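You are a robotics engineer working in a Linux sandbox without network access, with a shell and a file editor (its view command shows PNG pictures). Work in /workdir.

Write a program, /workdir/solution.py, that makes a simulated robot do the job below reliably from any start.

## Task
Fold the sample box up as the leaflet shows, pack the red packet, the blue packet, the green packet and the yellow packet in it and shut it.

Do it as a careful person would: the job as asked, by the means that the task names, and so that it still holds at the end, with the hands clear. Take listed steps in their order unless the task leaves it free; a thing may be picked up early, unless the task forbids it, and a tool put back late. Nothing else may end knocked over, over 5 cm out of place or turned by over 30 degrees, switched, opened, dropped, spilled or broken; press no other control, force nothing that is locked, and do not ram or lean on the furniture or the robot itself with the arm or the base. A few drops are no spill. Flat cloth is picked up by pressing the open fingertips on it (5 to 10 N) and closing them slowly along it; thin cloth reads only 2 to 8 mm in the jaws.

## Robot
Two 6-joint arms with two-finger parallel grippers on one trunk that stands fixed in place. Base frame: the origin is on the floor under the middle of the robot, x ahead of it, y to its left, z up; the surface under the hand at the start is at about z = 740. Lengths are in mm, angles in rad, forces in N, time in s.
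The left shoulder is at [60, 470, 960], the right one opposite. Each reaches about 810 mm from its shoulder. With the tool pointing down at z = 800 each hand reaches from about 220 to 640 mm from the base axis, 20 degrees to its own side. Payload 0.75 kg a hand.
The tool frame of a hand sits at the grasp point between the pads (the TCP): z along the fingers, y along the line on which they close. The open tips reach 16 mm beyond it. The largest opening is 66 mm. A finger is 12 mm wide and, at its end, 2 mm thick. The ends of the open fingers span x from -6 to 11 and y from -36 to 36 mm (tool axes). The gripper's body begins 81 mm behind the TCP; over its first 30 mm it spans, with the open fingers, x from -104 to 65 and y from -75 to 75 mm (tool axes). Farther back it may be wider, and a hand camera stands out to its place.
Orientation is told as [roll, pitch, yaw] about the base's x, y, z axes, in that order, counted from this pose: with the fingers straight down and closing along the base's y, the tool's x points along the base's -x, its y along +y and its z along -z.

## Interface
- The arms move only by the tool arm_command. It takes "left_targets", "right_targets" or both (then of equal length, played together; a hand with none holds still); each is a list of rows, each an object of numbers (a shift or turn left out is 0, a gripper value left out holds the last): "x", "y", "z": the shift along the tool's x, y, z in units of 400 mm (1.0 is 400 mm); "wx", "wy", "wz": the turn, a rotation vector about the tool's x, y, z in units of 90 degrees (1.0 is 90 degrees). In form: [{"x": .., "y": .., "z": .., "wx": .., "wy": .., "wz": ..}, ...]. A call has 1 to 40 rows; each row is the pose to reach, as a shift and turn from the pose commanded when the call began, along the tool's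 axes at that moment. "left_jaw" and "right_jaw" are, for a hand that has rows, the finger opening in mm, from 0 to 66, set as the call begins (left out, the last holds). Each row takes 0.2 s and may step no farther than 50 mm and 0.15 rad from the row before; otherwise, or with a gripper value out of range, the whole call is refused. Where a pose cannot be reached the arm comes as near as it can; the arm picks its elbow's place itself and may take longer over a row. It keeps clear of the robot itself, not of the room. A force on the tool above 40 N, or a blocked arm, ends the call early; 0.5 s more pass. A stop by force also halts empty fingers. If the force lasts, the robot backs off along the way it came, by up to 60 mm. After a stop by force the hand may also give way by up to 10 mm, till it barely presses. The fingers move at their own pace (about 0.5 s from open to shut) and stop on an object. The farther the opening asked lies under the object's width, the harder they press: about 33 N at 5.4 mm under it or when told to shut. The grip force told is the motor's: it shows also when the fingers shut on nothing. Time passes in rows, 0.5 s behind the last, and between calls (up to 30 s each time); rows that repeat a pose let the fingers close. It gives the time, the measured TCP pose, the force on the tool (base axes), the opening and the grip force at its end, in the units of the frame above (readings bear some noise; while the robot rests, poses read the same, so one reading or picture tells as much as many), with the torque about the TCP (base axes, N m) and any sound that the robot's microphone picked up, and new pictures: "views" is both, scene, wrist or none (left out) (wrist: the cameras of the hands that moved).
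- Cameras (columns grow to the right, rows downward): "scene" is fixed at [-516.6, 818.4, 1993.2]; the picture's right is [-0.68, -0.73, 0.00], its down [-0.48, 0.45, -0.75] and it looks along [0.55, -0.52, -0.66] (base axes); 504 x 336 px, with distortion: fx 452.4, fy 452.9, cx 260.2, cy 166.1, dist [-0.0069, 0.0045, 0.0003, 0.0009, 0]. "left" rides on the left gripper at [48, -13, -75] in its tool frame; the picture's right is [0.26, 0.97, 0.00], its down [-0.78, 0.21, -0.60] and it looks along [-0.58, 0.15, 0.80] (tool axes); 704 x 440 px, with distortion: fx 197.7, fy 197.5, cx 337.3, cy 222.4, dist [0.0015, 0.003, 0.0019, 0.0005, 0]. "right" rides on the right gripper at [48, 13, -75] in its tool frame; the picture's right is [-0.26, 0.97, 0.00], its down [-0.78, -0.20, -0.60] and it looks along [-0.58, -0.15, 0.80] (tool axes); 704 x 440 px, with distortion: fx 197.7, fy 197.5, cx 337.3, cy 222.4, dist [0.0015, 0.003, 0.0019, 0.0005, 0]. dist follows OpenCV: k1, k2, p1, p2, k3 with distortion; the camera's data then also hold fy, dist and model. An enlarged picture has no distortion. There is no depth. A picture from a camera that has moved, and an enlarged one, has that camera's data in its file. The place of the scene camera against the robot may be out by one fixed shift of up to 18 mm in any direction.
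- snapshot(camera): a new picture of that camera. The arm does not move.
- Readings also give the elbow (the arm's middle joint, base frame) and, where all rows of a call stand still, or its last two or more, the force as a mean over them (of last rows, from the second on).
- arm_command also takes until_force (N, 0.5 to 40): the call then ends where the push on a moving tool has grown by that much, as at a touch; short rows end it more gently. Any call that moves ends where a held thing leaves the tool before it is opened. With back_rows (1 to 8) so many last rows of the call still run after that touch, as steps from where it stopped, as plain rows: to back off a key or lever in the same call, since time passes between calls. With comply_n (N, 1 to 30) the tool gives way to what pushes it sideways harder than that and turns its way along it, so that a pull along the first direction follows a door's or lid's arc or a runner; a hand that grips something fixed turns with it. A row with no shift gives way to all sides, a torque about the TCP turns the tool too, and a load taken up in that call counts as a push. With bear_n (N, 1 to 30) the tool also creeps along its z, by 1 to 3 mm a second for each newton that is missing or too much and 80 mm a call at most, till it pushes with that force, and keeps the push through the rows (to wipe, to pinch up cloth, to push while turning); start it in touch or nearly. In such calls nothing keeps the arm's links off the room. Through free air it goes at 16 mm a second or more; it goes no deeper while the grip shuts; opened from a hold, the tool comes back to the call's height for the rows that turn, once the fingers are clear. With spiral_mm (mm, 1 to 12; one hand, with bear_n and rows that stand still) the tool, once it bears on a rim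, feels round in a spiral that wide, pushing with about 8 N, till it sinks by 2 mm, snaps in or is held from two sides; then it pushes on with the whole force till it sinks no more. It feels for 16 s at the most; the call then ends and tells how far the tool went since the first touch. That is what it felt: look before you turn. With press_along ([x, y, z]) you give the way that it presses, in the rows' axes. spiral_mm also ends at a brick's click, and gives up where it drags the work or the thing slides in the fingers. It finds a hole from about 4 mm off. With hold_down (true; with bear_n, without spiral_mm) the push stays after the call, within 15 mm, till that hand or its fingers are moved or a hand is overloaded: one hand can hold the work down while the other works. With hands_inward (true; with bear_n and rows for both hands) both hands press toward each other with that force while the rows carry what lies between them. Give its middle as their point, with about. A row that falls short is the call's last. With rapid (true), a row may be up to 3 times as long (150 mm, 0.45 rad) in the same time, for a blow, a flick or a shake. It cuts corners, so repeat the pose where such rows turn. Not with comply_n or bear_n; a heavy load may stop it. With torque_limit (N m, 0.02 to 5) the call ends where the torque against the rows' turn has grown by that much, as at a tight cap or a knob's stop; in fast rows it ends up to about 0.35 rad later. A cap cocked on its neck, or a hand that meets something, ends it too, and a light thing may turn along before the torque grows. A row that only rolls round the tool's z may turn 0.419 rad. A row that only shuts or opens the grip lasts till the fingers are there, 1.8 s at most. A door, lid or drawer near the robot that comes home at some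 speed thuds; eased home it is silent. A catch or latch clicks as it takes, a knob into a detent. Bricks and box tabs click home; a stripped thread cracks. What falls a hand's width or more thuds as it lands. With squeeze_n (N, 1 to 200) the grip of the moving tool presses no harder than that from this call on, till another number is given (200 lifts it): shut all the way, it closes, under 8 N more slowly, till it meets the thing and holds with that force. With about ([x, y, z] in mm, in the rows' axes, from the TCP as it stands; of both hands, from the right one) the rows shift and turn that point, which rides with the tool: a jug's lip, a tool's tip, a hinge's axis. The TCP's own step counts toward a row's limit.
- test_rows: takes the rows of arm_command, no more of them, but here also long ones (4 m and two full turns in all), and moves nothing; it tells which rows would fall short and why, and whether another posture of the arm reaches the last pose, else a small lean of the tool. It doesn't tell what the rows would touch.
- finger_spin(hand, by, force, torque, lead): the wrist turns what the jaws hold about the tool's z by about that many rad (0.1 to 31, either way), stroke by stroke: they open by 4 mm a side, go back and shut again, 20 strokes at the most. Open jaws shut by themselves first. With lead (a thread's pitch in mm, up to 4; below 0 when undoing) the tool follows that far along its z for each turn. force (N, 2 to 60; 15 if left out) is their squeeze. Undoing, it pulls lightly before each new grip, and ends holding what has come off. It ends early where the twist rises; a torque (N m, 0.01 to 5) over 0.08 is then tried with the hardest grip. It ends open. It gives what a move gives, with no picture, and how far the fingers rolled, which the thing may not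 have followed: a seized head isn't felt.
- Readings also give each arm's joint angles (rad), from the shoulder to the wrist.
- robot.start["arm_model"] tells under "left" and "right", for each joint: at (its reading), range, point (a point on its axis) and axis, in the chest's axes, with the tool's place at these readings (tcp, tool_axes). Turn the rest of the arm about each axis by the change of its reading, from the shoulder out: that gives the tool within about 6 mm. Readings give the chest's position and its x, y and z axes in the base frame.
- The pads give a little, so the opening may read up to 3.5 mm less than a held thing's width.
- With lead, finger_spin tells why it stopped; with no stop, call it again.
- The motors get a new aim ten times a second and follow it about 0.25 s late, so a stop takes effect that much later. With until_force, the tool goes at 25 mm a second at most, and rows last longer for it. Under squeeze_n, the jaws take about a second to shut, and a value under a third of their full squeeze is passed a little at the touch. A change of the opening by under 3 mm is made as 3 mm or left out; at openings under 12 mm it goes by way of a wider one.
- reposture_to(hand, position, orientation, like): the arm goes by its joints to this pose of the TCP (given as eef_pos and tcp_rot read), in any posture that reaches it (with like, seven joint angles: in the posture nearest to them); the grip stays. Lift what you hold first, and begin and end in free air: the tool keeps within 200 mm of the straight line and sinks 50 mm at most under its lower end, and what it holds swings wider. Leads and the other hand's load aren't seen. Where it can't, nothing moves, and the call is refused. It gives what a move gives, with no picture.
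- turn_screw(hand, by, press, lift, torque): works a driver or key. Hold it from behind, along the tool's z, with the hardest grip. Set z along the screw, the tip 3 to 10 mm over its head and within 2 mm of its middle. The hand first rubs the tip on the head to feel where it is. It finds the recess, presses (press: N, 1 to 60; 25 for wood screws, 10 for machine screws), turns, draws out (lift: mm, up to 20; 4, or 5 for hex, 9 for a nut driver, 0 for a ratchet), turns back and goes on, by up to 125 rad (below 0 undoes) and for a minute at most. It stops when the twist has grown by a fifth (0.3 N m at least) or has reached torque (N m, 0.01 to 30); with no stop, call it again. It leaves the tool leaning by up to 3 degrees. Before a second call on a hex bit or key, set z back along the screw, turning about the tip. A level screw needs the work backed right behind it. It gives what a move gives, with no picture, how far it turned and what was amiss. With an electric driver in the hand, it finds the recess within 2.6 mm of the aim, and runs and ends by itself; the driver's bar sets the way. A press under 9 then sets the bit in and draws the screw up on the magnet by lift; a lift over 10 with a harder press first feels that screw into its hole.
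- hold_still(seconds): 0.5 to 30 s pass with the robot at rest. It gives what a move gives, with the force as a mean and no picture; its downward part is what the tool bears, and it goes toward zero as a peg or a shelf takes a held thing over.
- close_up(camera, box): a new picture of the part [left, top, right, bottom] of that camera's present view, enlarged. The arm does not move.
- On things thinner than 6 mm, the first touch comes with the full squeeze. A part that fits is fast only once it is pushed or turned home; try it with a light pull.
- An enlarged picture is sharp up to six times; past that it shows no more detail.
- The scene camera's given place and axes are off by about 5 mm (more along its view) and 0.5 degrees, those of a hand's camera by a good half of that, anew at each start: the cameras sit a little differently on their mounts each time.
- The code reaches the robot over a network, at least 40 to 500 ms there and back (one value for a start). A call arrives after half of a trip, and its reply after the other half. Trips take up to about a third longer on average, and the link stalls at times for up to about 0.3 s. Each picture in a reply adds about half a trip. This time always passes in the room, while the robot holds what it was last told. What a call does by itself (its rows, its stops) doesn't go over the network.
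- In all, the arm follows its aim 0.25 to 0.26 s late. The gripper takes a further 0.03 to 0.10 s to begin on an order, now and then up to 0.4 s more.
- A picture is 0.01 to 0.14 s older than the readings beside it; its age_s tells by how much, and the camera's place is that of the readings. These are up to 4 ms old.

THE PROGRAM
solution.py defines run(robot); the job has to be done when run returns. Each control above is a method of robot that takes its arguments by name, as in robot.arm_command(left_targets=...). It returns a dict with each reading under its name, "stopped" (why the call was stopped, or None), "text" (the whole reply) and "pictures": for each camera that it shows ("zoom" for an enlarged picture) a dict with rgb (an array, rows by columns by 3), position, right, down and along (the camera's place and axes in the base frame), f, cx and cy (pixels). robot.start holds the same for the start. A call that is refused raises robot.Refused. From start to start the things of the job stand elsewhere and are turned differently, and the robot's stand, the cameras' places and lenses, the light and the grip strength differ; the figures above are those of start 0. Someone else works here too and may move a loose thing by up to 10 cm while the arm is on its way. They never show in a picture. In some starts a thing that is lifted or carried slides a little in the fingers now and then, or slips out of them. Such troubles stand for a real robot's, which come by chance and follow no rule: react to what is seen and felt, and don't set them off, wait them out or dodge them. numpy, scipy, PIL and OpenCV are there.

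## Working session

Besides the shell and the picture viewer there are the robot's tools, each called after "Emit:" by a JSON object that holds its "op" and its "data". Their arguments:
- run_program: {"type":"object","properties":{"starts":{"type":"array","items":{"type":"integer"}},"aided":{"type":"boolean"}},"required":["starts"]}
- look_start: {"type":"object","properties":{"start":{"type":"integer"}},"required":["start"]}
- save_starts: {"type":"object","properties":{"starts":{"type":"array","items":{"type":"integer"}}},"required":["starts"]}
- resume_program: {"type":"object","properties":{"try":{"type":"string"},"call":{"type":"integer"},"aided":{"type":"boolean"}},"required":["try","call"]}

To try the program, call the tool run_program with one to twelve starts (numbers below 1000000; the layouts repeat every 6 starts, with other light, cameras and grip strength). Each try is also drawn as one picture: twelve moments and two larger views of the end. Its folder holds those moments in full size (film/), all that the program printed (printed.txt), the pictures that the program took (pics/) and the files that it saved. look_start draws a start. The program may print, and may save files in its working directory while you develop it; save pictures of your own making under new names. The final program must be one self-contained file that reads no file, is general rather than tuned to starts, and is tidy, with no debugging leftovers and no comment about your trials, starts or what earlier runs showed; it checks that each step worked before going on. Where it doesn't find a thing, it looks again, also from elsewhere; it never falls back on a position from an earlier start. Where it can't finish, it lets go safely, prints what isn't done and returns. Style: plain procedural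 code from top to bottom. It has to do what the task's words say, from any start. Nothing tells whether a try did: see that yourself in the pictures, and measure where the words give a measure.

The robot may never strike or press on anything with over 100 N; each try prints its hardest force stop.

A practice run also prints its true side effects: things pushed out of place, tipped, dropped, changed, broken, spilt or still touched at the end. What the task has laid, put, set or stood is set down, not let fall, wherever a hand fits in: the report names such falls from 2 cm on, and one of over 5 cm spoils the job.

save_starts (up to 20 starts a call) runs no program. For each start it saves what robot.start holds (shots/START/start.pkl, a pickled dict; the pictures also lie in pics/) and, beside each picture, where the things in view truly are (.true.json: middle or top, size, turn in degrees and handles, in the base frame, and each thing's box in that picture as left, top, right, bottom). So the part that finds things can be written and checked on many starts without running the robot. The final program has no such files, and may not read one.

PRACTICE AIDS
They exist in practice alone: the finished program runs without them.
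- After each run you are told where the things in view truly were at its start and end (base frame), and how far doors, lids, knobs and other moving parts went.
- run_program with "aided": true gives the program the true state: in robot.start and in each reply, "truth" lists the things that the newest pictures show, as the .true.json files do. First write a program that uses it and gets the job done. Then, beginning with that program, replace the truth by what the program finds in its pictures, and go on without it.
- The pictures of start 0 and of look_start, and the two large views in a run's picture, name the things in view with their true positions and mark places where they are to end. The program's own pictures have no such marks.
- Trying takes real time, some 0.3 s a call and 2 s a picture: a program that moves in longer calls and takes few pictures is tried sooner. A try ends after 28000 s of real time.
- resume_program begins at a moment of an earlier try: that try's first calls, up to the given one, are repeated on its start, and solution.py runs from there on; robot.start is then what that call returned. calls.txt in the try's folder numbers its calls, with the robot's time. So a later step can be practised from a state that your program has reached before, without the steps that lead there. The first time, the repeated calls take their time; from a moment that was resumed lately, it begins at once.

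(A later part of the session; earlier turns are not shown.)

```bash
cd /workdir; ls; wc -l dev/*.py
```

```text
dev
pics
runs
shots
solution.py
start0
    29 dev/ak.py
    27 dev/an1.py
    26 dev/an2.py
    21 dev/an3.py
    23 dev/an4.py
    18 dev/an5.py
    14 dev/an6.py
    18 dev/build.py
   209 dev/ctl.py
    72 dev/dw.py
    32 dev/e1.py
     8 dev/e2.py
    24 dev/e3.py
    14 dev/ed.py
    20 dev/ev.py
  1645 dev/final.py
    13 dev/kin.py
    19 dev/kv.py
    64 dev/lib0.py
     9 dev/mont.py
    17 dev/montage.py
    10 dev/off.py
   182 dev/ops.py
    13 dev/p1.py
    29 dev/p2.py
    26 dev/p3.py
    23 dev/rect.py
   360 dev/s1.py
   472 dev/s2.py
   282 dev/s3.py
   276 dev/s4.py
   309 dev/s5.py
    15 dev/t1.py
    15 dev/top.py
    13 dev/top6.py
   121 dev/vis.py
   248 dev/w.py
  4716 total
```

```bash
cd /workdir; cat dev/s1.py
```

```text
"""Folds the sample box, packs the four packets in it and shuts it.

Lengths are in mm. A pose is a 4x4 matrix; a hand's pose is that of the point between its fingertips.
The box frame sits in the middle of the floor panel, with y towards the lid and x across.
"""
import itertools

import cv2
import numpy as np
from scipy.spatial.transform import Rotation

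rad, inv, norm = np.radians, np.linalg.inv, np.linalg.norm
HANDS = ("left", "right")
COLOURS = ("red", "blue", "green", "yellow")
TABLE = 740.0
DOWN = np.array([0, 0, -1.0])

link = {"clicks": 0}                # the robot, its last reply and the clicks that it has heard
arms = {h: {} for h in HANDS}       # calibration and present command of each arm
box = {"place": None, "angle": {}}  # x, y and yaw of the box; the angle of each crease in degrees
packets = {}                        # pose of each packet, and how well it matched its picture


# ---------------------------------------------------------------- geometry

def rx(a):
    c, s = np.cos(a), np.sin(a)
    return np.array([[1, 0, 0], [0, c, -s], [0, s, c]])


def ry(a):
    c, s = np.cos(a), np.sin(a)
    return np.array([[c, 0, s], [0, 1, 0], [-s, 0, c]])


def rz(a):
    c, s = np.cos(a), np.sin(a)
    return np.array([[c, -s, 0], [s, c, 0], [0, 0, 1]])


def pose(axes, position=(0, 0, 0)):
    m = np.eye(4)
    m[:3, :3], m[:3, 3] = axes, position
    return m


def shift(x=0, y=0, z=0):
    return pose(np.eye(3), (x, y, z))


def moved(m, points):
    return np.asarray(points, float) @ m[:3, :3].T + m[:3, 3]


def twist(v, about=np.zeros(3)):
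    """The motion that turns by the rotation vector v[3:] about a point and shifts by v[:3]."""
    r = Rotation.from_rotvec(v[3:6]).as_matrix()
    return pose(r, v[:3] + about - r @ about)


def turn(axis, degrees, about):
    return twist(np.r_[0, 0, 0, axis * rad(degrees)], about)


def diff(a, b):
    return np.r_[a[:3, 3] - b[:3, 3], Rotation.from_matrix(a[:3, :3] @ b[:3, :3].T).as_rotvec()]


def blend(a, b, part):
    return twist(diff(b, a) * part, a[:3, 3]) @ a


def tool(position, pointing, closing):
    z = np.array(pointing, float) / norm(pointing)
    y = np.array(closing, float) - z * np.dot(closing, z)
    y /= norm(y)
    return pose(np.column_stack([np.cross(y, z), y, z]), position)


def between(a, b, degrees):
    return a * np.cos(rad(degrees)) + b * np.sin(rad(degrees))


# ---------------------------------------------------------------- the arms

SHOULDER = {"left": np.array([60, 470, 960.0]), "right": np.array([60, -470, 960.0])}
MIRROR = {"left": -1, "right": 1}
UPPER_ARM, FOREARM, WRIST_TO_TCP, TCP_TO_TIP = np.array([59.6, 0, 300.0]), 300.0, 199.75, 16.0
LOWEST = np.array([-3.054, -1.815, 0.035, -3.054, -1.8326, -3.054])
HIGHEST = np.array([3.054, 1.2217, 3.107, 3.054, 2.199, 3.054])
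STIFFNESS = np.array([55, 280, 240, 80, 120, 30.0])  # N m per rad
UPRIGHT = np.diag([-1.0, 1, -1])
BENCH = np.array([430, 0, TABLE])
# Expected size of the errors in six joint readings, the camera's mount and the arm's mount.
CALIBRATION_SPREAD = np.r_[.025, .012, .012, .06, .04, .06, 2.5, 2.5, 2.5, .004, .004, .004,
                           15, 15, 4, .006, .006, .04]


def linkage(h, q):
    """The TCP pose, the joint axes and a point on each axis."""
    s = MIRROR[h]
    r1 = rz(s * q[0])
    r2 = r1 @ ry(q[1])
    r3 = r2 @ ry(q[2])
    r4 = r3 @ rz(s * q[3])
    r5 = r4 @ ry(q[4])
    elbow = SHOULDER[h] + r2 @ UPPER_ARM
    wrist = elbow + r3[:, 2] * FOREARM
    axes = np.array([s * r1[:, 2], r1[:, 1], r2[:, 1], s * r3[:, 2], r4[:, 1], s * r5[:, 2]])
    points = np.array([SHOULDER[h], SHOULDER[h], elbow, wrist, wrist, wrist])
    return pose(r5 @ rz(s * q[5]), wrist + r5[:, 2] * WRIST_TO_TCP), axes, points


def forward(h, q):
    return linkage(h, q)[0]


def jacobian(h, q):
    tcp, axes, points = linkage(h, q)
    return np.vstack([np.cross(axes, tcp[:3, 3] - points).T, axes.T])


def inverse(h, tcp):
    s, upper = MIRROR[h], norm(UPPER_ARM)
    x, y, z = tcp[:3, 3] - WRIST_TO_TCP * tcp[:3, 2] - SHOULDER[h]
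    c = (x * x + y * y + z * z - upper ** 2 - FOREARM ** 2) / (2 * upper * FOREARM)
    if c > 1:
        return None
    waist, bend, crank = np.arctan2(y, x), np.arccos(c), np.arctan2(UPPER_ARM[0], UPPER_ARM[2])
    lift = np.arctan2(np.hypot(x, y), z) - np.arctan2(FOREARM * np.sin(bend), upper + FOREARM * c)
    w = (rz(waist) @ ry(lift + bend)).T @ tcp[:3, :3]
    return np.array([s * waist, lift - crank, bend + crank, s * np.arctan2(w[1, 2], w[0, 2]),
                     np.arccos(np.clip(w[2, 2], -1, 1)), s * np.arctan2(w[2, 1], -w[2, 0])])


def gravity(h, q):
    """The torque of the arm's own weight at each joint."""
    tcp, axes, points = linkage(h, q)
    masses = ((0.6 * points[2] + 0.4 * points[1], 0.8, 2), (0.5 * (points[2] + points[3]), 0.75, 3),
              (points[3] + tcp[:3, 2] * 90, 0.8, 6))
    return sum((np.cross(centre - points, DOWN * 9.81e-3 * kg) * axes).sum(1) * (np.arange(6) < carriers)
               for centre, kg, carriers in masses)


def call(name, **arguments):
    reply = getattr(link["robot"], name)(**arguments)
    if "left_eef_pos" in reply:
        link["reply"] = reply
        link["clicks"] += sum(line.count("click") for line in reply["text"].split("\n") if line.startswith("heard"))
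    return reply


def width(h):
    return link["reply"][h + "_width"]


def reading(h):
    reply = link["reply"]
    return pose(Rotation.from_euler("xyz", reply[h + "_tcp_rot"]).as_matrix() @ UPRIGHT, reply[h + "_eef_pos"])


def joints(h):
    """The joint readings, refined by the finer reading of the TCP."""
    q = np.array(link["reply"][h + "_joint angles"])[[0, 1, 3, 4, 5, 6]]
    weight = np.repeat([1 / 0.1, 1 / 0.0004], 3)
    j = jacobian(h, q) * weight[:, None]
    return q + np.linalg.solve(j.T @ j + np.eye(6) / 0.0007 ** 2, j.T @ (diff(reading(h), forward(h, q)) * weight))


def true_tcp(h, q, errors):
    return twist(errors[12:], BENCH) @ forward(h, q + errors[:6])


def camera_pose(h, q, errors):
    return true_tcp(h, q, errors) @ arms[h]["mount"] @ twist(errors[6:12])


def tip_at(h, q):
    return true_tcp(h, q, arms[h]["errors"]) @ shift(z=TCP_TO_TIP)


def tip(h):
    return tip_at(h, joints(h))


def aim(h):
    return tip_at(h, arms[h]["q"])


def joints_for(h, target):
    """The joint readings at which the fingertips truly stand at the target."""
    arm = arms[h]
    q = inverse(h, arm["unmount"] @ target @ shift(z=-TCP_TO_TIP))
    return None if q is None else q - arm["errors"][:6]


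def start_arms():
    for h, arm in arms.items():
        q = joints(h)
        # lag: friction band and sag of each joint, and the offset of the robot's own command frame
        lag = np.r_[3.5, 13, 8, 2, 2, 4.5, 0, 2.8, 3, 14, 5, 0, np.zeros(6)] / 1000
        spread = np.r_[1, 2, 2, 1, 1, 1.5, .01, .5, 1, 5, 5, .01, 3000, 3000, 4000, 4, 4, 4] / 1000
        arm.update(q=q, errors=np.zeros(18), unmount=np.eye(4), sightings=[], way=np.zeros(6), bias=np.zeros(6),
                   push=np.zeros(3), lag=lag, lag_cov=np.diag(spread ** 2),
                   mount=inv(reading(h)) @ picture_pose(link["reply"]["pictures"][h]),
                   sent=pose(UPRIGHT, forward(h, q - lag[6:12] * gravity(h, q))[:3, 3]))


def command(h):
    """The pose to command so that the soft joints reach their aim and exert the wanted push."""
    arm = arms[h]
    q, lag = arm["q"], arm["lag"]
    tcp, axes, points = linkage(h, q)
    torque = np.cross(axes, moved(tcp, (0, 0, TCP_TO_TIP)) - points) @ arm["push"] / 1000
    lead = lag[:6] * arm["way"] - lag[6:12] * gravity(h, q) + arm["bias"] + torque / STIFFNESS
    return inv(twist(lag[12:], BENCH)) @ forward(h, q + lead)


def learn_lag(h):
    """Kalman update of the lag model from where a free move came to rest."""
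    arm, q = arms[h], joints(h)
    use = np.abs(arm["way"]) > 0.99
    if q[2] < 0.5 or abs(q[4]) < 0.25 or not use.any():
        return
    lever = np.eye(6)
    lever[:3, 3:] = np.cross(np.eye(3), forward(h, q)[:3, 3] - BENCH).T
    model = np.hstack([np.diag(arm["way"]), -np.diag(gravity(h, q)), -np.linalg.solve(jacobian(h, q), lever)])[use]
    miss = (arm["q"] - q + arm["bias"])[use]
    noise = np.diag((np.array([2, 3, 5, 4, 4, 4])[use] / 1000) ** 2)
    cov = arm["lag_cov"]
    if miss @ np.linalg.solve(model @ cov @ model.T + noise, miss) > 25:
        cov[12:, 12:] += np.diag([15, 15, 15, .02, .02, .02]) ** 2
    gain = cov @ model.T @ inv(model @ cov @ model.T + noise)
    arm["lag"] = arm["lag"] + gain @ miss
    arm["lag_cov"] = cov - gain @ model @ cov


def row(origin, target):
    step = diff(inv(origin) @ target, np.eye(4)) / np.repeat([400, np.pi / 2], 3)
    return dict(zip(("x", "y", "z", "wx", "wy", "wz"), step.tolist()))


def resume_after_stop(moving, stopped):
    """A stop or a row that fell short makes the measured pose the commanded one."""
    for h in HANDS if stopped else moving:
        arm, q = arms[h], joints(h)
        if h in moving:
            arm["q"] = q
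        if stopped and arm["push"][2] > -6:
            sag = arm["lag"][6:12] * gravity(h, q)
            q = q - np.sign(sag) * np.maximum(np.abs(sag) - arm["lag"][:6], 0)
        arm["sent"] = inv(twist(arm["lag"][12:], BENCH)) @ forward(h, q)
        arm["lag_cov"][12:, 12:] += np.diag([6, 6, 6, .01, .01, .01]) ** 2
    holders = {h: [command(h)] * 2 for h in HANDS if h not in moving}
    if stopped and holders:
        send(holders)


def send(commands, **options):
    """Plays a list of commanded poses for each hand; returns why the move ended early, if it did."""
    rows = {h: [arms[h]["sent"]] for h in commands}
    for step in zip(*commands.values()):
        ends = {h: (rows[h][-1], target) for h, target in zip(commands, step)}
        parts = 1 + max(int(max(norm(d[:3]) / 46, norm(d[3:]) / 0.14)) for d in (diff(*e) for e in ends.values()))
        for h in commands:
            rows[h] += [blend(*ends[h], (i + 1) / parts) for i in range(parts)]
    for first in range(1, len(rows[next(iter(rows))]), 40):
        batch = {h: rows[h][first:first + 40] for h in rows}
        targets = {h + "_targets": [row(arms[h]["sent"], p) for p in batch[h]] for h in batch}
        reply = call("arm_command", **targets, **options)
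        for h in batch:
            arms[h]["sent"] = batch[h][-1]
        if reply["stopped"] or "short" in reply["text"]:
            log("STOP", reply["stopped"], [t for t in reply["text"].split("\n") if "short" in t])  #dev
            resume_after_stop(commands, reply["stopped"])
            return reply["stopped"] or "the arm fell short"
    return None


def go_together(paths, pushes=None, step=28, rate=0.1, rest=0, free=False, **options):
    """Moves the hands through equally long lists of poses, each with the given pushes."""
    pushes = pushes or {}
    commands = {h: [] for h in paths}
    for i in range(len(next(iter(paths.values())))):
        origin = {h: (aim(h), arms[h]["push"]) for h in paths}
        gaps = [diff(paths[h][i], origin[h][0]) for h in paths]
        parts = max(1, *[int(np.ceil(max(norm(d[:3]) / step, norm(d[3:]) / rate) - 1e-6)) for d in gaps])
        for h, part in itertools.product(paths, np.arange(1, parts + 1) / parts):
            arm, (start, push) = arms[h], origin[h]
            q = joints_for(h, blend(start, paths[h][i], part))
            if q is None or (q < LOWEST).any() or (q > HIGHEST).any():
                for g in paths:
                    arms[g]["q"] = joints(g)
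                raise RuntimeError(f"the {h} hand cannot reach there")
            change = q - arm["q"]
            arm["way"] = np.clip(arm["way"] + change / 0.002, -1, 1)
            arm["bias"] = arm["bias"] * np.exp(-np.abs(change).max() / 0.3)
            arm["q"] = q
            if h in pushes:
                arm["push"] = push + (pushes[h][i] - push) * part
            commands[h].append(command(h))
    early = send({h: c + c[-1:] * rest for h, c in commands.items()}, **options)
    if early and "held thing" in early:  # a flap that leaves the fingers does not end the move
        h = next(iter(paths))
        here = np.argmin([norm(diff(p, aim(h)) * np.repeat([1, 100], 3)) for p in paths[h]])
        on = min(here + 1, len(paths[h]) - 1)
        go_together({g: p[on:] for g, p in paths.items()}, {g: p[on:] for g, p in pushes.items()}, step, rate, rest)
    elif early:
        raise RuntimeError(early)
    elif free:
        for h in paths:
            learn_lag(h)


def go(h, path, push=None, jaw=None, **options):
    """Moves one hand to a pose or through a list of poses."""
    path = path if isinstance(path, list) else [path]
    if jaw is not None:
        options[h + "_jaw"] = float(np.clip(jaw, 0, 66))
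    go_together({h: path}, None if push is None else {h: np.broadcast_to(push, (len(path), 3))}, **options)


def set_jaw(h, opening, **options):
    send({h: [arms[h]["sent"]]}, **{h + "_jaw": float(np.clip(opening, 0, 66))}, **options)


def press(h, force):
    arm = arms[h]
    torque = jacobian(h, arm["q"])[:3].T @ force / 1000
    arm["push"], arm["way"] = force, np.where(np.abs(torque) > 0.3, np.sign(torque), arm["way"])
    send({h: [command(h)] * 2})


def wait(seconds):
    call("hold_still", seconds=seconds)


def travel(h, target, jaw=None):
    """Goes up, across by the joints above everything on the table, and down to the target."""
    height = max(TABLE + 110, obstacles()[:, 2].max(initial=0) + 45)

    def above(p):
        for part in np.linspace(1, 0, 6):
            raised = shift(z=part * max(0, height - p[2, 3])) @ p
            q = joints_for(h, raised)
            if q is not None and q[4] > 0.1 and q[2] > 0.4:
                break
        if q is None:
            raise RuntimeError(f"the {h} hand cannot reach there")
        return raised, q

    (start, a), (_, b) = above(aim(h)), above(target)
    across = [tip_at(h, q) for q in np.linspace(a, b, int(np.abs(b - a).max() / 0.07) + 2)[1:]]
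    go(h, [start] + across + [target], push=np.zeros(3), jaw=jaw, step=36, rate=0.12, free=True)


def lift_off(h, height=60):
    go(h, aim(h), push=np.zeros(3))
    go(h, shift(z=height) @ aim(h), free=True)
```

```bash
cd /workdir; cat dev/s2.py
```

```text
# ---------------------------------------------------------------- the box

HALF = 1.5  # half the thickness of the card


def mirrored(outline):
    return [(-x, y) for x, y in outline[::-1]]


def symmetric(half):
    return half + mirrored(half)


# name: (parent, point on the crease, direction of the crease, outline), all on the flat blank
PANELS = {
    "floor": (None, (0, 0), (1, 0), symmetric([(101.5, -81.5), (101.5, 81.5)])),
    "front": ("floor", (0, -81.5), (-1, 0), symmetric([(103, -131.5), (103, -81.5)])),
    "top": ("front", (0, -131.5), (-1, 0), symmetric([(99, -138), (99, -131.5)])),
    "inner": ("top", (0, -138), (-1, 0), symmetric([(96, -187.5), (98.7, -138)])),
    "back": ("floor", (0, 81.5), (1, 0), symmetric([(101.5, 81.5), (101.5, 132)])),
    "lid": ("back", (0, 132), (1, 0), symmetric([(97, 132), (97, 284.5)])),
    "tuck": ("lid", (0, 284.5), (1, 0), symmetric([(91.7, 284.5), (80.3, 326)])),
}
for sign, end, flip in ((-1, "near", mirrored), (1, "far", list)):
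    PANELS[f"{end} side"] = ("floor", (sign * 101.5, 0), (0, -sign),
                             flip([(101.5, -79), (151.7, -79), (151.7, 79), (101.5, 79)]))
    PANELS[f"{end} front ear"] = (f"{end} side", (0, -78.5), (-1, 0), flip(
        [(104.7, -139), (139.5, -139), (149.5, -119.3), (149.5, -78.5), (104.7, -78.5)]))
    PANELS[f"{end} back ear"] = (f"{end} side", (0, 78.5), (1, 0), flip(
        [(104.7, 78.5), (149.5, 78.5), (149.5, 115.8), (139.3, 135.5), (104.7, 135.5)]))
    PANELS[f"{end} wing"] = ("lid", (sign * 97, 0), (0, -sign), flip(
        [(97, 138), (105.7, 139.7), (113.3, 144.7), (122, 154.4), (131.2, 168.3), (139, 184.2), (139, 261.3),
         (97, 277.8)]))
    PANELS[f"{end} tab"] = ("inner", (0, -187.5), (-1, 0), flip(
        [(40, -190.7), (72, -190.7), (72, -187.5), (40, -187.5)]))
NAMES = list(PANELS)
CREASES = [n for n in NAMES[1:] if "tab" not in n]


def with_children(name):
    return [name] + [c for n in NAMES if PANELS[n][0] == name for c in with_children(n)]


def rim(name, spacing):
    """Points along the outline of a panel, with the direction of the outline at each."""
    corners = np.array(PANELS[name][3], float)
    points = []
    for a, b in zip(corners, np.roll(corners, -1, 0)):
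        count = max(1, int(norm(b - a) / spacing))
        points += [np.r_[a + (b - a) * (i + 0.5) / count, (b - a) / norm(b - a)] for i in range(count)]
    return np.array(points)


def on_panel(name, points):
    corners = np.array(PANELS[name][3], float)
    edges = np.roll(corners, -1, 0) - corners
    return (((points[:, None] - corners) * edges[:, ::-1] * (1, -1)).sum(-1) < 0).all(1)


def box_frame(place=None):
    x, y, yaw = box["place"] if place is None else place
    return pose(rz(yaw), (x, y, TABLE + HALF))


def in_box(x, y, z=HALF):
    return moved(box_frame(), (x, y, z))


def panel_frames(angles=None, place=None):
    """For each panel, the motion from the flat blank to the table, with some crease angles replaced."""
    angle = {**box["angle"], **(angles or {})}
    frames = {"floor": box_frame(place)}
    for name in NAMES[1:]:
        parent, point, (ax, ay), _ = PANELS[name]
        a, point = rad(angle.get(name, 0)), np.r_[point, 0]
        r = rx(ax * a) if ax else ry(ay * a)
        frames[name] = frames[parent] @ pose(r, point - r @ point)
    return frames


def crease(name, along=0, frames=None):
    """A point on a crease, its direction, and the outward and inward directions of the parent panel."""
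    parent, point, direction, _ = PANELS[name]
    frame = (frames or panel_frames())[parent]
    axis, up = frame[:3, :2] @ direction, frame[:3, 2]
    return moved(frame, np.r_[point + along * np.abs(direction), 0]), axis, np.cross(up, axis), up


RIM = np.vstack([np.column_stack([rim(n, 4), np.full(len(rim(n, 4)), i)]) for i, n in enumerate(NAMES)])
SLABS = {n: np.array([(x, y, z) for x, y in PANELS[n][3] for z in (-HALF, HALF)]) for n in NAMES}
CARRIES = np.array([[n in with_children(c) for c in CREASES] for n in NAMES])
PACKET = np.array([76, 47, 26.0])
PACKET_CORNERS = np.array(list(itertools.product((-0.5, 0.5), (-0.5, 0.5), (0, 1)))) * PACKET


def obstacles(but=()):
    """Points on everything that stands up from the table."""
    frames = panel_frames()
    points = np.vstack([moved(frames[n], np.vstack([np.c_[rim(n, 25)[:, :2], np.zeros(len(rim(n, 25)))], SLABS[n]]))
                        for n in NAMES if n not in but] + [moved(p["pose"], PACKET_CORNERS) for p in packets.values()])
    return points[points[:, 2] > TABLE + 8]


# ---------------------------------------------------------------- seeing

def picture_pose(picture):
    axes = np.column_stack([picture["right"], picture["down"], picture["along"]])
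    return pose(Rotation.from_matrix(axes).as_matrix(), picture["position"])


def make_view(picture, camera):
    """A picture with its camera pose and its colours, balanced on the teal cloth of the table."""
    rgb = cv2.GaussianBlur(picture["rgb"].astype(np.float32), (0, 0), 0.8) + 4
    red, green, blue = np.moveaxis(rgb, 2, 0)
    warm, sandy, lit = np.log(red / green), np.log(green / blue), rgb.max(2) > 28
    cloth = (warm < -0.18) & (np.abs(sandy) < 0.25) & lit
    if cloth.mean() > 0.03:
        warm, sandy = warm - np.median(warm[cloth]) - 0.32, sandy - np.median(sandy[cloth]) + 0.05
    card = (warm > 0.12) & (sandy > 0.21) & lit
    cloth = (warm < -0.08) & (np.abs(sandy - 0.05) < 0.24) & lit
    # The rim of the table has the colour of card, so only what lies within the bounds of the cloth counts.
    bounds, broad = np.zeros(lit.shape, np.uint8), cv2.morphologyEx(cloth.astype(np.uint8), cv2.MORPH_OPEN, np.ones((4, 4)))
    if broad.any():
        cv2.fillConvexPoly(bounds, cv2.convexHull(cv2.findNonZero(broad)), 1)
    masks = {"red": (warm > 0.8) & (sandy < 0.22), "blue": (warm < -0.12) & (sandy < -0.24),
             "green": (warm < -0.3) & (sandy > 0.25), "yellow": (warm < 0.45) & (sandy > 0.95)}
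    return {"picture": picture, "camera": camera, "contrast": red - green,
            "tone": (card.astype(np.float32) - cloth) * bounds, **{c: mask & lit for c, mask in masks.items()}}


def take_view(name):
    picture = call("snapshot", camera=name)["pictures"][name]
    camera = camera_pose(name, joints(name), arms[name]["errors"]) if name in HANDS else picture_pose(picture)
    return make_view(picture, camera)


def project(view, points):
    """Pixels of points, and the points in the camera's frame."""
    p, camera = view["picture"], view["camera"]
    local = (points - camera[:3, 3]) @ camera[:3, :3]
    x, y = (np.clip(local[..., i] / np.maximum(local[..., 2], 1), -20, 20) for i in (0, 1))
    k1, k2, p1, p2, k3 = p.get("dist", np.zeros(5))
    r = np.minimum(x * x + y * y, 6)
    gain = 1 + r * (k1 + r * (k2 + r * k3))
    x, y = x * gain + 2 * p1 * x * y + p2 * (r + 2 * x * x), y * gain + p1 * (r + 2 * y * y) + 2 * p2 * x * y
    return np.stack([p["cx"] + p["f"] * x, p["cy"] + p.get("fy", p["f"]) * y], -1), local


def sample(image, pixels, smooth=False):
    """Values of an image at pixels; zero outside it."""
    if smooth:
        return cv2.remap(image, pixels.astype(np.float32), None, cv2.INTER_LINEAR, borderMode=cv2.BORDER_REPLICATE)
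    u, v = np.moveaxis(np.rint(pixels).astype(int), -1, 0)
    rows, columns = image.shape
    return image[v % rows, u % columns] * ((u >= 0) & (u < columns) & (v >= 0) & (v < rows))


def render(view, frames, names=NAMES, mask=None):
    """The mask of the pixels that the panels cover."""
    mask = np.zeros(view["tone"].shape, np.uint8) if mask is None else mask.copy()
    for name in names:
        corners = SLABS[name]
        halves = (corners + np.roll(corners, 2, 0)) / 2
        pixels, local = project(view, moved(frames[name], np.vstack([corners, halves])))
        if (local[:, 2] > 5).sum() > 3:
            cv2.fillConvexPoly(mask, cv2.convexHull(np.int32(pixels[local[:, 2] > 5] * 16)), 1, shift=4)
    return mask


def silhouette(view, frames):
    """Points on the outline of the box as a camera sees it: panel, position, pixel and outward direction."""
    panel = RIM[:, 4].astype(int)
    m = np.array([frames[n] for n in NAMES])[panel]
    middle = np.einsum("nij,nj->ni", m[:, :3, :2], RIM[:, :2]) + m[:, :3, 3]
    along, face = np.einsum("nij,nj->ni", m[:, :3, :2], RIM[:, 2:4]), m[:, :3, 2]
    pixel = project(view, middle)[0]
    out = (project(view, middle + along)[0] - pixel)[:, ::-1] * (1, -1)
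    out /= norm(out, axis=1, keepdims=True) + 1e-9

    def outwards(direction):
        return np.sign(((project(view, middle + direction)[0] - pixel) * out).sum(1))[:, None]

    out *= outwards(np.cross(along, face))
    points = middle + face * HALF * outwards(face)
    pixel, local = project(view, points)
    keep = (local[:, 2] > 25) & (pixel > 4).all(1) & (pixel < np.array(view["tone"].shape[::-1]) - 5).all(1)
    keep &= sample(render(view, frames), pixel + 2.2 * out) == 0
    return panel[keep], points[keep], pixel[keep], out[keep]


def match_edges(view, frames, reach):
    """For each outline point, the nearest place within reach where card gives way to cloth."""
    panel, points, pixel, out = silhouette(view, frames)
    if not len(panel):
        return panel, points, pixel, out
    offsets = np.arange(-reach - 3, reach + 4.0)
    lines = pixel[:, None] + offsets[:, None] * out[:, None]
    profile, tone = sample(view["contrast"], lines, smooth=True), sample(view["tone"], lines)
    slope = profile[:, :-2] - profile[:, 2:]
    before, here, after = slope[:, 1:-3], slope[:, 2:-2], slope[:, 3:-1]
    edge = (here >= before) & (here > after) & (here > 0.4 * (profile[:, :-6] - profile[:, 6:]))
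    edge &= (tone[:, :-6] > 0) & (tone[:, 6:] < 0)
    at = np.arange(len(panel)), np.where(edge, np.abs(offsets[3:-3]), np.inf).argmin(1)
    fraction = 0.5 * (before - after)[at] / np.minimum((before - 2 * here + after)[at], -1e-6)
    found, seen = edge.any(1), pixel + (offsets[3:-3][at[1]] + fraction)[:, None] * out
    return panel[found], points[found], seen[found], out[found]


def fit(views, reaches, place_spread, angle_spread, camera_spread):
    """Adjusts the box and the cameras until the outline meets the edges in the pictures.

    The spreads tell how far each may be off. Returns the information matrix and the misses in pixels.
    """
    shared = 3 + len(CREASES)
    spread = np.r_[place_spread, place_spread, place_spread / 150, rad([angle_spread.get(n, 0) for n in CREASES]),
                   np.tile(np.repeat(camera_spread, 3), len(views))] + 1e-6
    change, prior = np.zeros(len(spread)), np.diag(spread ** -2.0)
    for reach in reaches:
        frames = panel_frames()
        pivots, axes = np.array([crease(n, 0, frames)[:2] for n in CREASES]).transpose(1, 0, 2)
        slopes, misses = [], []
        for i, view in enumerate(views):
            panel, points, seen, out = match_edges(view, frames, reach)
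            pixel, local = project(view, points)
            camera, depth = view["camera"], local[:, 2:]
            pull = np.c_[out, -(out * local[:, :2]).sum(1, keepdims=True) / depth] @ camera[:3, :3].T
            pull *= view["picture"]["f"] / depth
            j = np.zeros((len(points), len(spread)))
            j[:, :2], j[:, 2] = pull[:, :2], np.cross(points - frames["floor"][:3, 3], pull)[:, 2]
            j[:, 3:shared] = (np.cross(axes, points[:, None] - pivots) * pull[:, None]).sum(-1) * CARRIES[panel]
            j[:, shared + 6 * i:shared + 6 * i + 6] = -np.c_[pull, np.cross(points - camera[:3, 3], pull)]
            slopes.append(j)
            misses.append(((pixel - seen) * out).sum(1))
        j, miss, step = np.vstack(slopes), np.concatenate(misses), np.zeros(len(spread))
        for narrowing in (3, 4.5, 6, 7.5):
            scale = max(reach / narrowing, 0.5)
            weight = 1 / (1 + ((miss + j @ step) / scale) ** 2) ** 2 / scale ** 2
            information = j.T @ (j * weight[:, None]) + prior
            step = -np.linalg.solve(information, j.T @ (weight * miss) + prior @ change)
        change += step
        box["place"] = box["place"] + step[:3]
        for name, d in zip(CREASES, np.degrees(step[3:shared])):
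            box["angle"][name] = box["angle"].get(name, 0) + d
        for view, d in zip(views, step[shared:].reshape(-1, 6)):
            view["camera"] = twist(d, view["camera"][:3, 3]) @ view["camera"]
    return information, np.abs(miss + j @ step)


def mismatch(views):
    """The share of the visible outline that has cloth inside it or card outside it."""
    good = bad = 0
    for view in views:
        frames = panel_frames()
        _, points, pixel, out = silhouette(view, frames)
        margin = (2 + 3 * view["picture"]["f"] / project(view, points)[1][:, 2:]) * out
        inside, outside = sample(view["tone"], pixel - margin), sample(view["tone"], pixel + margin)
        clear = sample(cv2.dilate(render(view, frames), np.ones((3, 3))), pixel + margin) == 0
        good += (clear & (inside > 0) & (outside < 0)).sum()
        bad += (clear & (inside == outside) & (inside != 0)).sum()
    return (bad + 1) / (good + bad + 1)


def search_place(views, reach, step, yaw_reach, yaw_step, loose=()):
    """Tries a grid of places for the one that has card inside the panels and cloth around them."""
    frames, swung = panel_frames(), [c for n in loose for c in with_children(n)]
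    rims = {n: rim(n, 22) for n in CREASES + ["floor"] if n not in swung and n != "top"}
    inside, outside = (np.vstack([moved(frames[n], np.c_[r[:, :2] + d * r[:, :1:-1] * (-1, 1), 0 * r[:, 0]])
                                  for n, r in rims.items()]) for d in (4, -6))
    probes = []
    for view in views:
        covered = sum(render(view, panel_frames({n: a for n in loose})) for a in (0, 45, 90))
        clear = outside[sample(covered, project(view, outside)[0]) == 0]
        probes.append((view, np.vstack([inside, clear]), np.r_[np.ones(len(inside)), -np.ones(len(clear))]))
    offsets = np.array([(x, y, 0.0) for x, y in itertools.product(range(-reach, reach + 1, step), repeat=2)])
    best = (-np.inf, None)
    for degrees in range(-yaw_reach, yaw_reach + 1, yaw_step):
        spin = turn(-DOWN, degrees, frames["floor"][:3, 3])
        score = sum(sample(view["tone"], project(view, moved(spin, points) + offsets[:, None])[0]) @ wanted
                    for view, points, wanted in probes) - norm(offsets, axis=1) / 40 - abs(degrees) / 60
        if score.max() > best[0]:
            best = (score.max(), offsets[score.argmax()] + (0, 0, rad(degrees)))
    box["place"] = box["place"] + best[1]


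def search_angle(views, name):
    """Tries all angles of a crease for the one whose outline covers card and spares cloth."""
    swung, now = with_children(name), box["angle"].get(name, 0)
    # The other panels are drawn a little too large, as their blurred fringe would pass for more card.
    still = [cv2.dilate(render(v, panel_frames(), [n for n in NAMES if n not in swung]), np.ones((5, 5))) for v in views]

    def score(a):
        frames = panel_frames({name: a})
        return sum(v["tone"][render(v, frames, swung, mask) > 0].sum() for v, mask in zip(views, still)) - abs(a - now) / 2

    box["angle"][name] = max([now, *range(0, 121, 4)], key=score)


def refit(views, loose=()):
    """Finds the box anew, where the named creases may have turned by any amount."""
    search_place(views, 24, 4, 6, 2, loose)
    for name in list(loose) * min(len(loose), 2):
        search_angle(views, name)
    fit(views, (8, 5), 6, {n: 5 for n in loose}, (0.1, 0.0003))
    for name in loose:
        search_angle(views, name)
    fit(views, (5, 4, 3, 2), 3, {n: 4 if n in loose else 0.4 for n in CREASES}, (0.15, 0.0004))


def camera_at(h, position, target):
    """The pose that puts a hand's camera at a position, with the target in the part not hidden by the fingers."""
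    sight = target - position
    p = tool(position, sight, np.cross(sight, DOWN))
    return p @ pose(ry(rad(7)) @ rz(rad(-15 * MIRROR[h]))) @ shift(-48, -13 * MIRROR[h], 91)


def post(h):
    """The pose from which a hand looks along the box, out of the other hand's way."""
    stand, target = ((0, 395), (0, 190)) if h == "left" else ((0, -255), (0, -50))
    away = np.maximum(in_box(*stand)[:2] - SHOULDER[h][:2], (240, -np.inf))
    position = SHOULDER[h][:2] + away * min(1, 490 / norm(away))
    return camera_at(h, np.r_[position, TABLE + 375], in_box(*target))


def park(h):
    if norm(diff(aim(h), post(h)) * np.repeat([1, 300], 3)) > 40:
        travel(h, post(h), jaw=6)


def look(*loose, hands=HANDS):
    """Takes the hands to their posts and finds the box, where the named creases may have turned."""
    for h in sorted(hands, key=lambda h: aim(h)[2, 3]):
        park(h)
    views = [take_view(h) for h in hands]
    keep(views, loose)  #dev
    refit(views, loose)
    if mismatch(views) > 0.15:
        log("  search wide", mismatch(views))  #dev
        search_place(views, 144, 12, 42, 6, loose)
        refit(views, loose)
    compare("look", mismatch(views))  #dev
    return views


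def calibrate_view(h):
    """Sights the flat blank and solves for the errors of the arm from all its sightings so far."""
    arm, view = arms[h], take_view(h)
    keep([view], ("cal", h, joints(h)))  #dev
    information, miss = fit([view], (30, 30, 20, 12, 8, 5, 3, 2)[2 * (len(arm["sightings"]) > 2):], 0, {}, (12, 0.07))
    if (miss < 1).sum() < 60 or (miss < 1).mean() < 0.8:
        log("cal BAD", h, len(miss), (miss < 1).sum())  #dev
        return
    cov = 9 * inv(information)[-6:, -6:] + np.diag(np.repeat([0.2, 0.001], 3)) ** 2
    arm["sightings"].append((joints(h), view["camera"], np.linalg.cholesky(inv(cov)).T))

    def misses(x):
        return np.concatenate([weight @ diff(camera_pose(h, q, x * CALIBRATION_SPREAD), camera)
                               for q, camera, weight in arm["sightings"]])

    x = arm["errors"] / CALIBRATION_SPREAD
    for tolerance in (1e9, 1e9, 30, 30):
        r = misses(x)
        j = np.column_stack([(misses(x + e * 1e-3) - r) / 1e-3 for e in np.eye(18)])
        weight = np.repeat(1 / (1 + (r.reshape(-1, 6) ** 2).sum(1) / tolerance), 6)
        x = x - np.linalg.solve(j.T @ (j * weight[:, None]) + np.eye(18), j.T @ (weight * r) + x)
    arm["errors"] = x * CALIBRATION_SPREAD
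    arm["unmount"] = inv(twist(arm["errors"][12:], BENCH))
    arm["chi"] = (misses(x).reshape(-1, 6) ** 2).sum(1)  #dev


def outward(h, point):
    away = (point - SHOULDER[h]) * (1, 1, 0)
    return away / norm(away)


def calibrate():
    """Learns where the fingertips and cameras truly are, with the flat blank as the ruler."""
    spots = (((-70, 60, 150), 5, 0, 0), ((-110, 120, 90), 25, 0.3, -60), ((-20, 90, 110), 15, -0.3, 50),
             ((20, 0, 130), 40, 0, -30), ((-100, -20, 100), 10, 0.25, -85), ((-60, 50, 70), 35, -0.25, 25))
    for h in HANDS:
        s, arms[h]["sightings"] = -MIRROR[h], []
        park(h)
        calibrate_view(h)
        for (x, y, z), lean, sideways, roll in spots:
            point = moved(box_frame(), (x, s * y - 40 * (s < 0), z))
            away, closing = outward(h, point), rz(box["place"][2] + rad(s * roll))[:, 1]
            for more in range(0, 60, 5):
                target = tool(point, between(DOWN, away, lean + more) + s * sideways * np.cross(away, DOWN), closing)
                q = joints_for(h, target)
                if q is not None and q[2] > 0.65:
                    travel(h, target)
                    calibrate_view(h)
                    break
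        park(h)
        calibrate_view(h)
        log("cal", h, arms[h]["chi"], arms[h]["errors"][:6] * 1000, arms[h]["errors"][6:9], arms[h]["errors"][12:15])  #dev
        if len(arms[h]["sightings"]) < 4:
            raise RuntimeError("the blank could not be seen well enough")
    # The blank was first placed by the scene camera; what both arms agree on is that camera's error.
    common = twist(-np.mean([arms[h]["errors"][12:] for h in HANDS], 0) * (1, 1, 0, 0, 0, 1), BENCH)
    for arm in arms.values():
        mount = common @ twist(arm["errors"][12:], BENCH)
        arm["errors"][12:], arm["unmount"] = diff(mount @ shift(*BENCH), shift(*BENCH)), inv(mount)
    frame = common @ box_frame()
    box["place"] = np.r_[frame[:2, 3], np.arctan2(frame[1, 0], frame[0, 0])]


def find_blank():
    """Finds the flat blank anywhere on the table, and calibrates the arms on it."""
    box["place"] = np.array([420.0, 0, 0])
    views = [take_view(h) for h in HANDS]
    for h, y in (("right", -400), ("left", 400)):
        travel(h, tool((300, y, 1000), DOWN, (0, 1, 0)), jaw=66)
    scene = take_view("scene")
    search_place([scene] + views, 340, 20, 70, 7)
    search_place([scene], 36, 6, 9, 3)
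    fit([scene], (6, 4, 3, 2), 10, {}, (0, 0))
    compare("blank", mismatch([scene]))  #dev
    calibrate()
    look()


def packet_faces(band):
    """The coloured faces of a packet, each with its outward direction: the band on top and the walls of the tray."""
    x, y, z = PACKET * (0.5, 0.5, 1)
    faces = [([(-x, -band, z), (x, -band, z), (x, band, z), (-x, band, z)], (0, 0, 1))]
    for s in (-1, 1):
        faces += [([(s * x, -y, 0), (s * x, y, 0), (s * x, y, z), (s * x, -y, z)], (s, 0, 0)),
                  ([(-x, s * y, 0), (x, s * y, 0), (x, s * y, 19), (-x, s * y, 19)], (0, s, 0))]
    return [np.array(part, float) for part in zip(*faces)]


def match_packet(view, patch, middle):
    """The pose of a packet near a point that covers a patch of pixels best, and the overlap, from 0 to 1."""
    left, top, columns, rows = cv2.boundingRect(patch) + np.array([-40, -40, 80, 80])
    patch = np.pad(patch, 40)[top + 40:top + 40 + rows, left + 40:left + 40 + columns]

    def place(x):
        return pose(rz(x[2] / 40), (x[0], x[1], TABLE + 1))

    def overlap(x):
        eye, drawn = moved(inv(place(x)), view["camera"][:3, 3]), np.zeros_like(patch)
        shown = corners[((eye - corners[:, 0]) * normals).sum(1) > 0]
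        for pixels in project(view, moved(place(x), shown))[0] - (left, top):
            cv2.fillConvexPoly(drawn, np.int32(pixels * 16), 1, shift=4)
        return (drawn & patch).sum() / (drawn | patch).sum()

    fits = []
    for corners, normals in (packet_faces(12), packet_faces(23)):  # right way up, or upside down
        x = max((np.r_[middle[:2], 40 * rad(a)] for a in range(0, 180, 15)), key=overlap)
        for step in (8, 8, 8, 4, 4, 4, 2, 2, 2, 1, 1, 1, 0.5, 0.5):
            for axis in np.eye(3):
                x = max((x, x + step * axis, x - step * axis), key=overlap)
        fits.append({"pose": place(x), "match": overlap(x)})
    return max(fits, key=lambda f: f["match"])


def find_packet(colour, view):
    """The packet that fits a patch of a colour on the table best, or None."""
    picture, camera = view["picture"], view["camera"]
    count, labels = cv2.connectedComponents(cv2.dilate(view[colour].astype(np.uint8), np.ones((7, 7))))
    fits = []
    for label in range(1, count):
        patch = ((labels == label) & view[colour]).astype(np.uint8)
        centre = np.argwhere(patch).mean(0)[::-1]
        ray = camera[:3, :3] @ np.r_[(centre - (picture["cx"], picture["cy"])) / picture["f"], 1]
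        depth = (TABLE + 22 - camera[2, 3]) / ray[2]
        middle, scale = camera[:3, 3] + depth * ray, depth / picture["f"]
        if depth > 0 and patch.sum() * scale ** 2 > 250 and norm((middle - BENCH)[:2] * (1.4, 1)) < 600:
            lettering = np.ones((int(3 / scale) * 2 + 1,) * 2)
            fits.append(match_packet(view, cv2.morphologyEx(patch, cv2.MORPH_CLOSE, lettering), middle))
    return max(fits, key=lambda f: f["match"], default=None)
```

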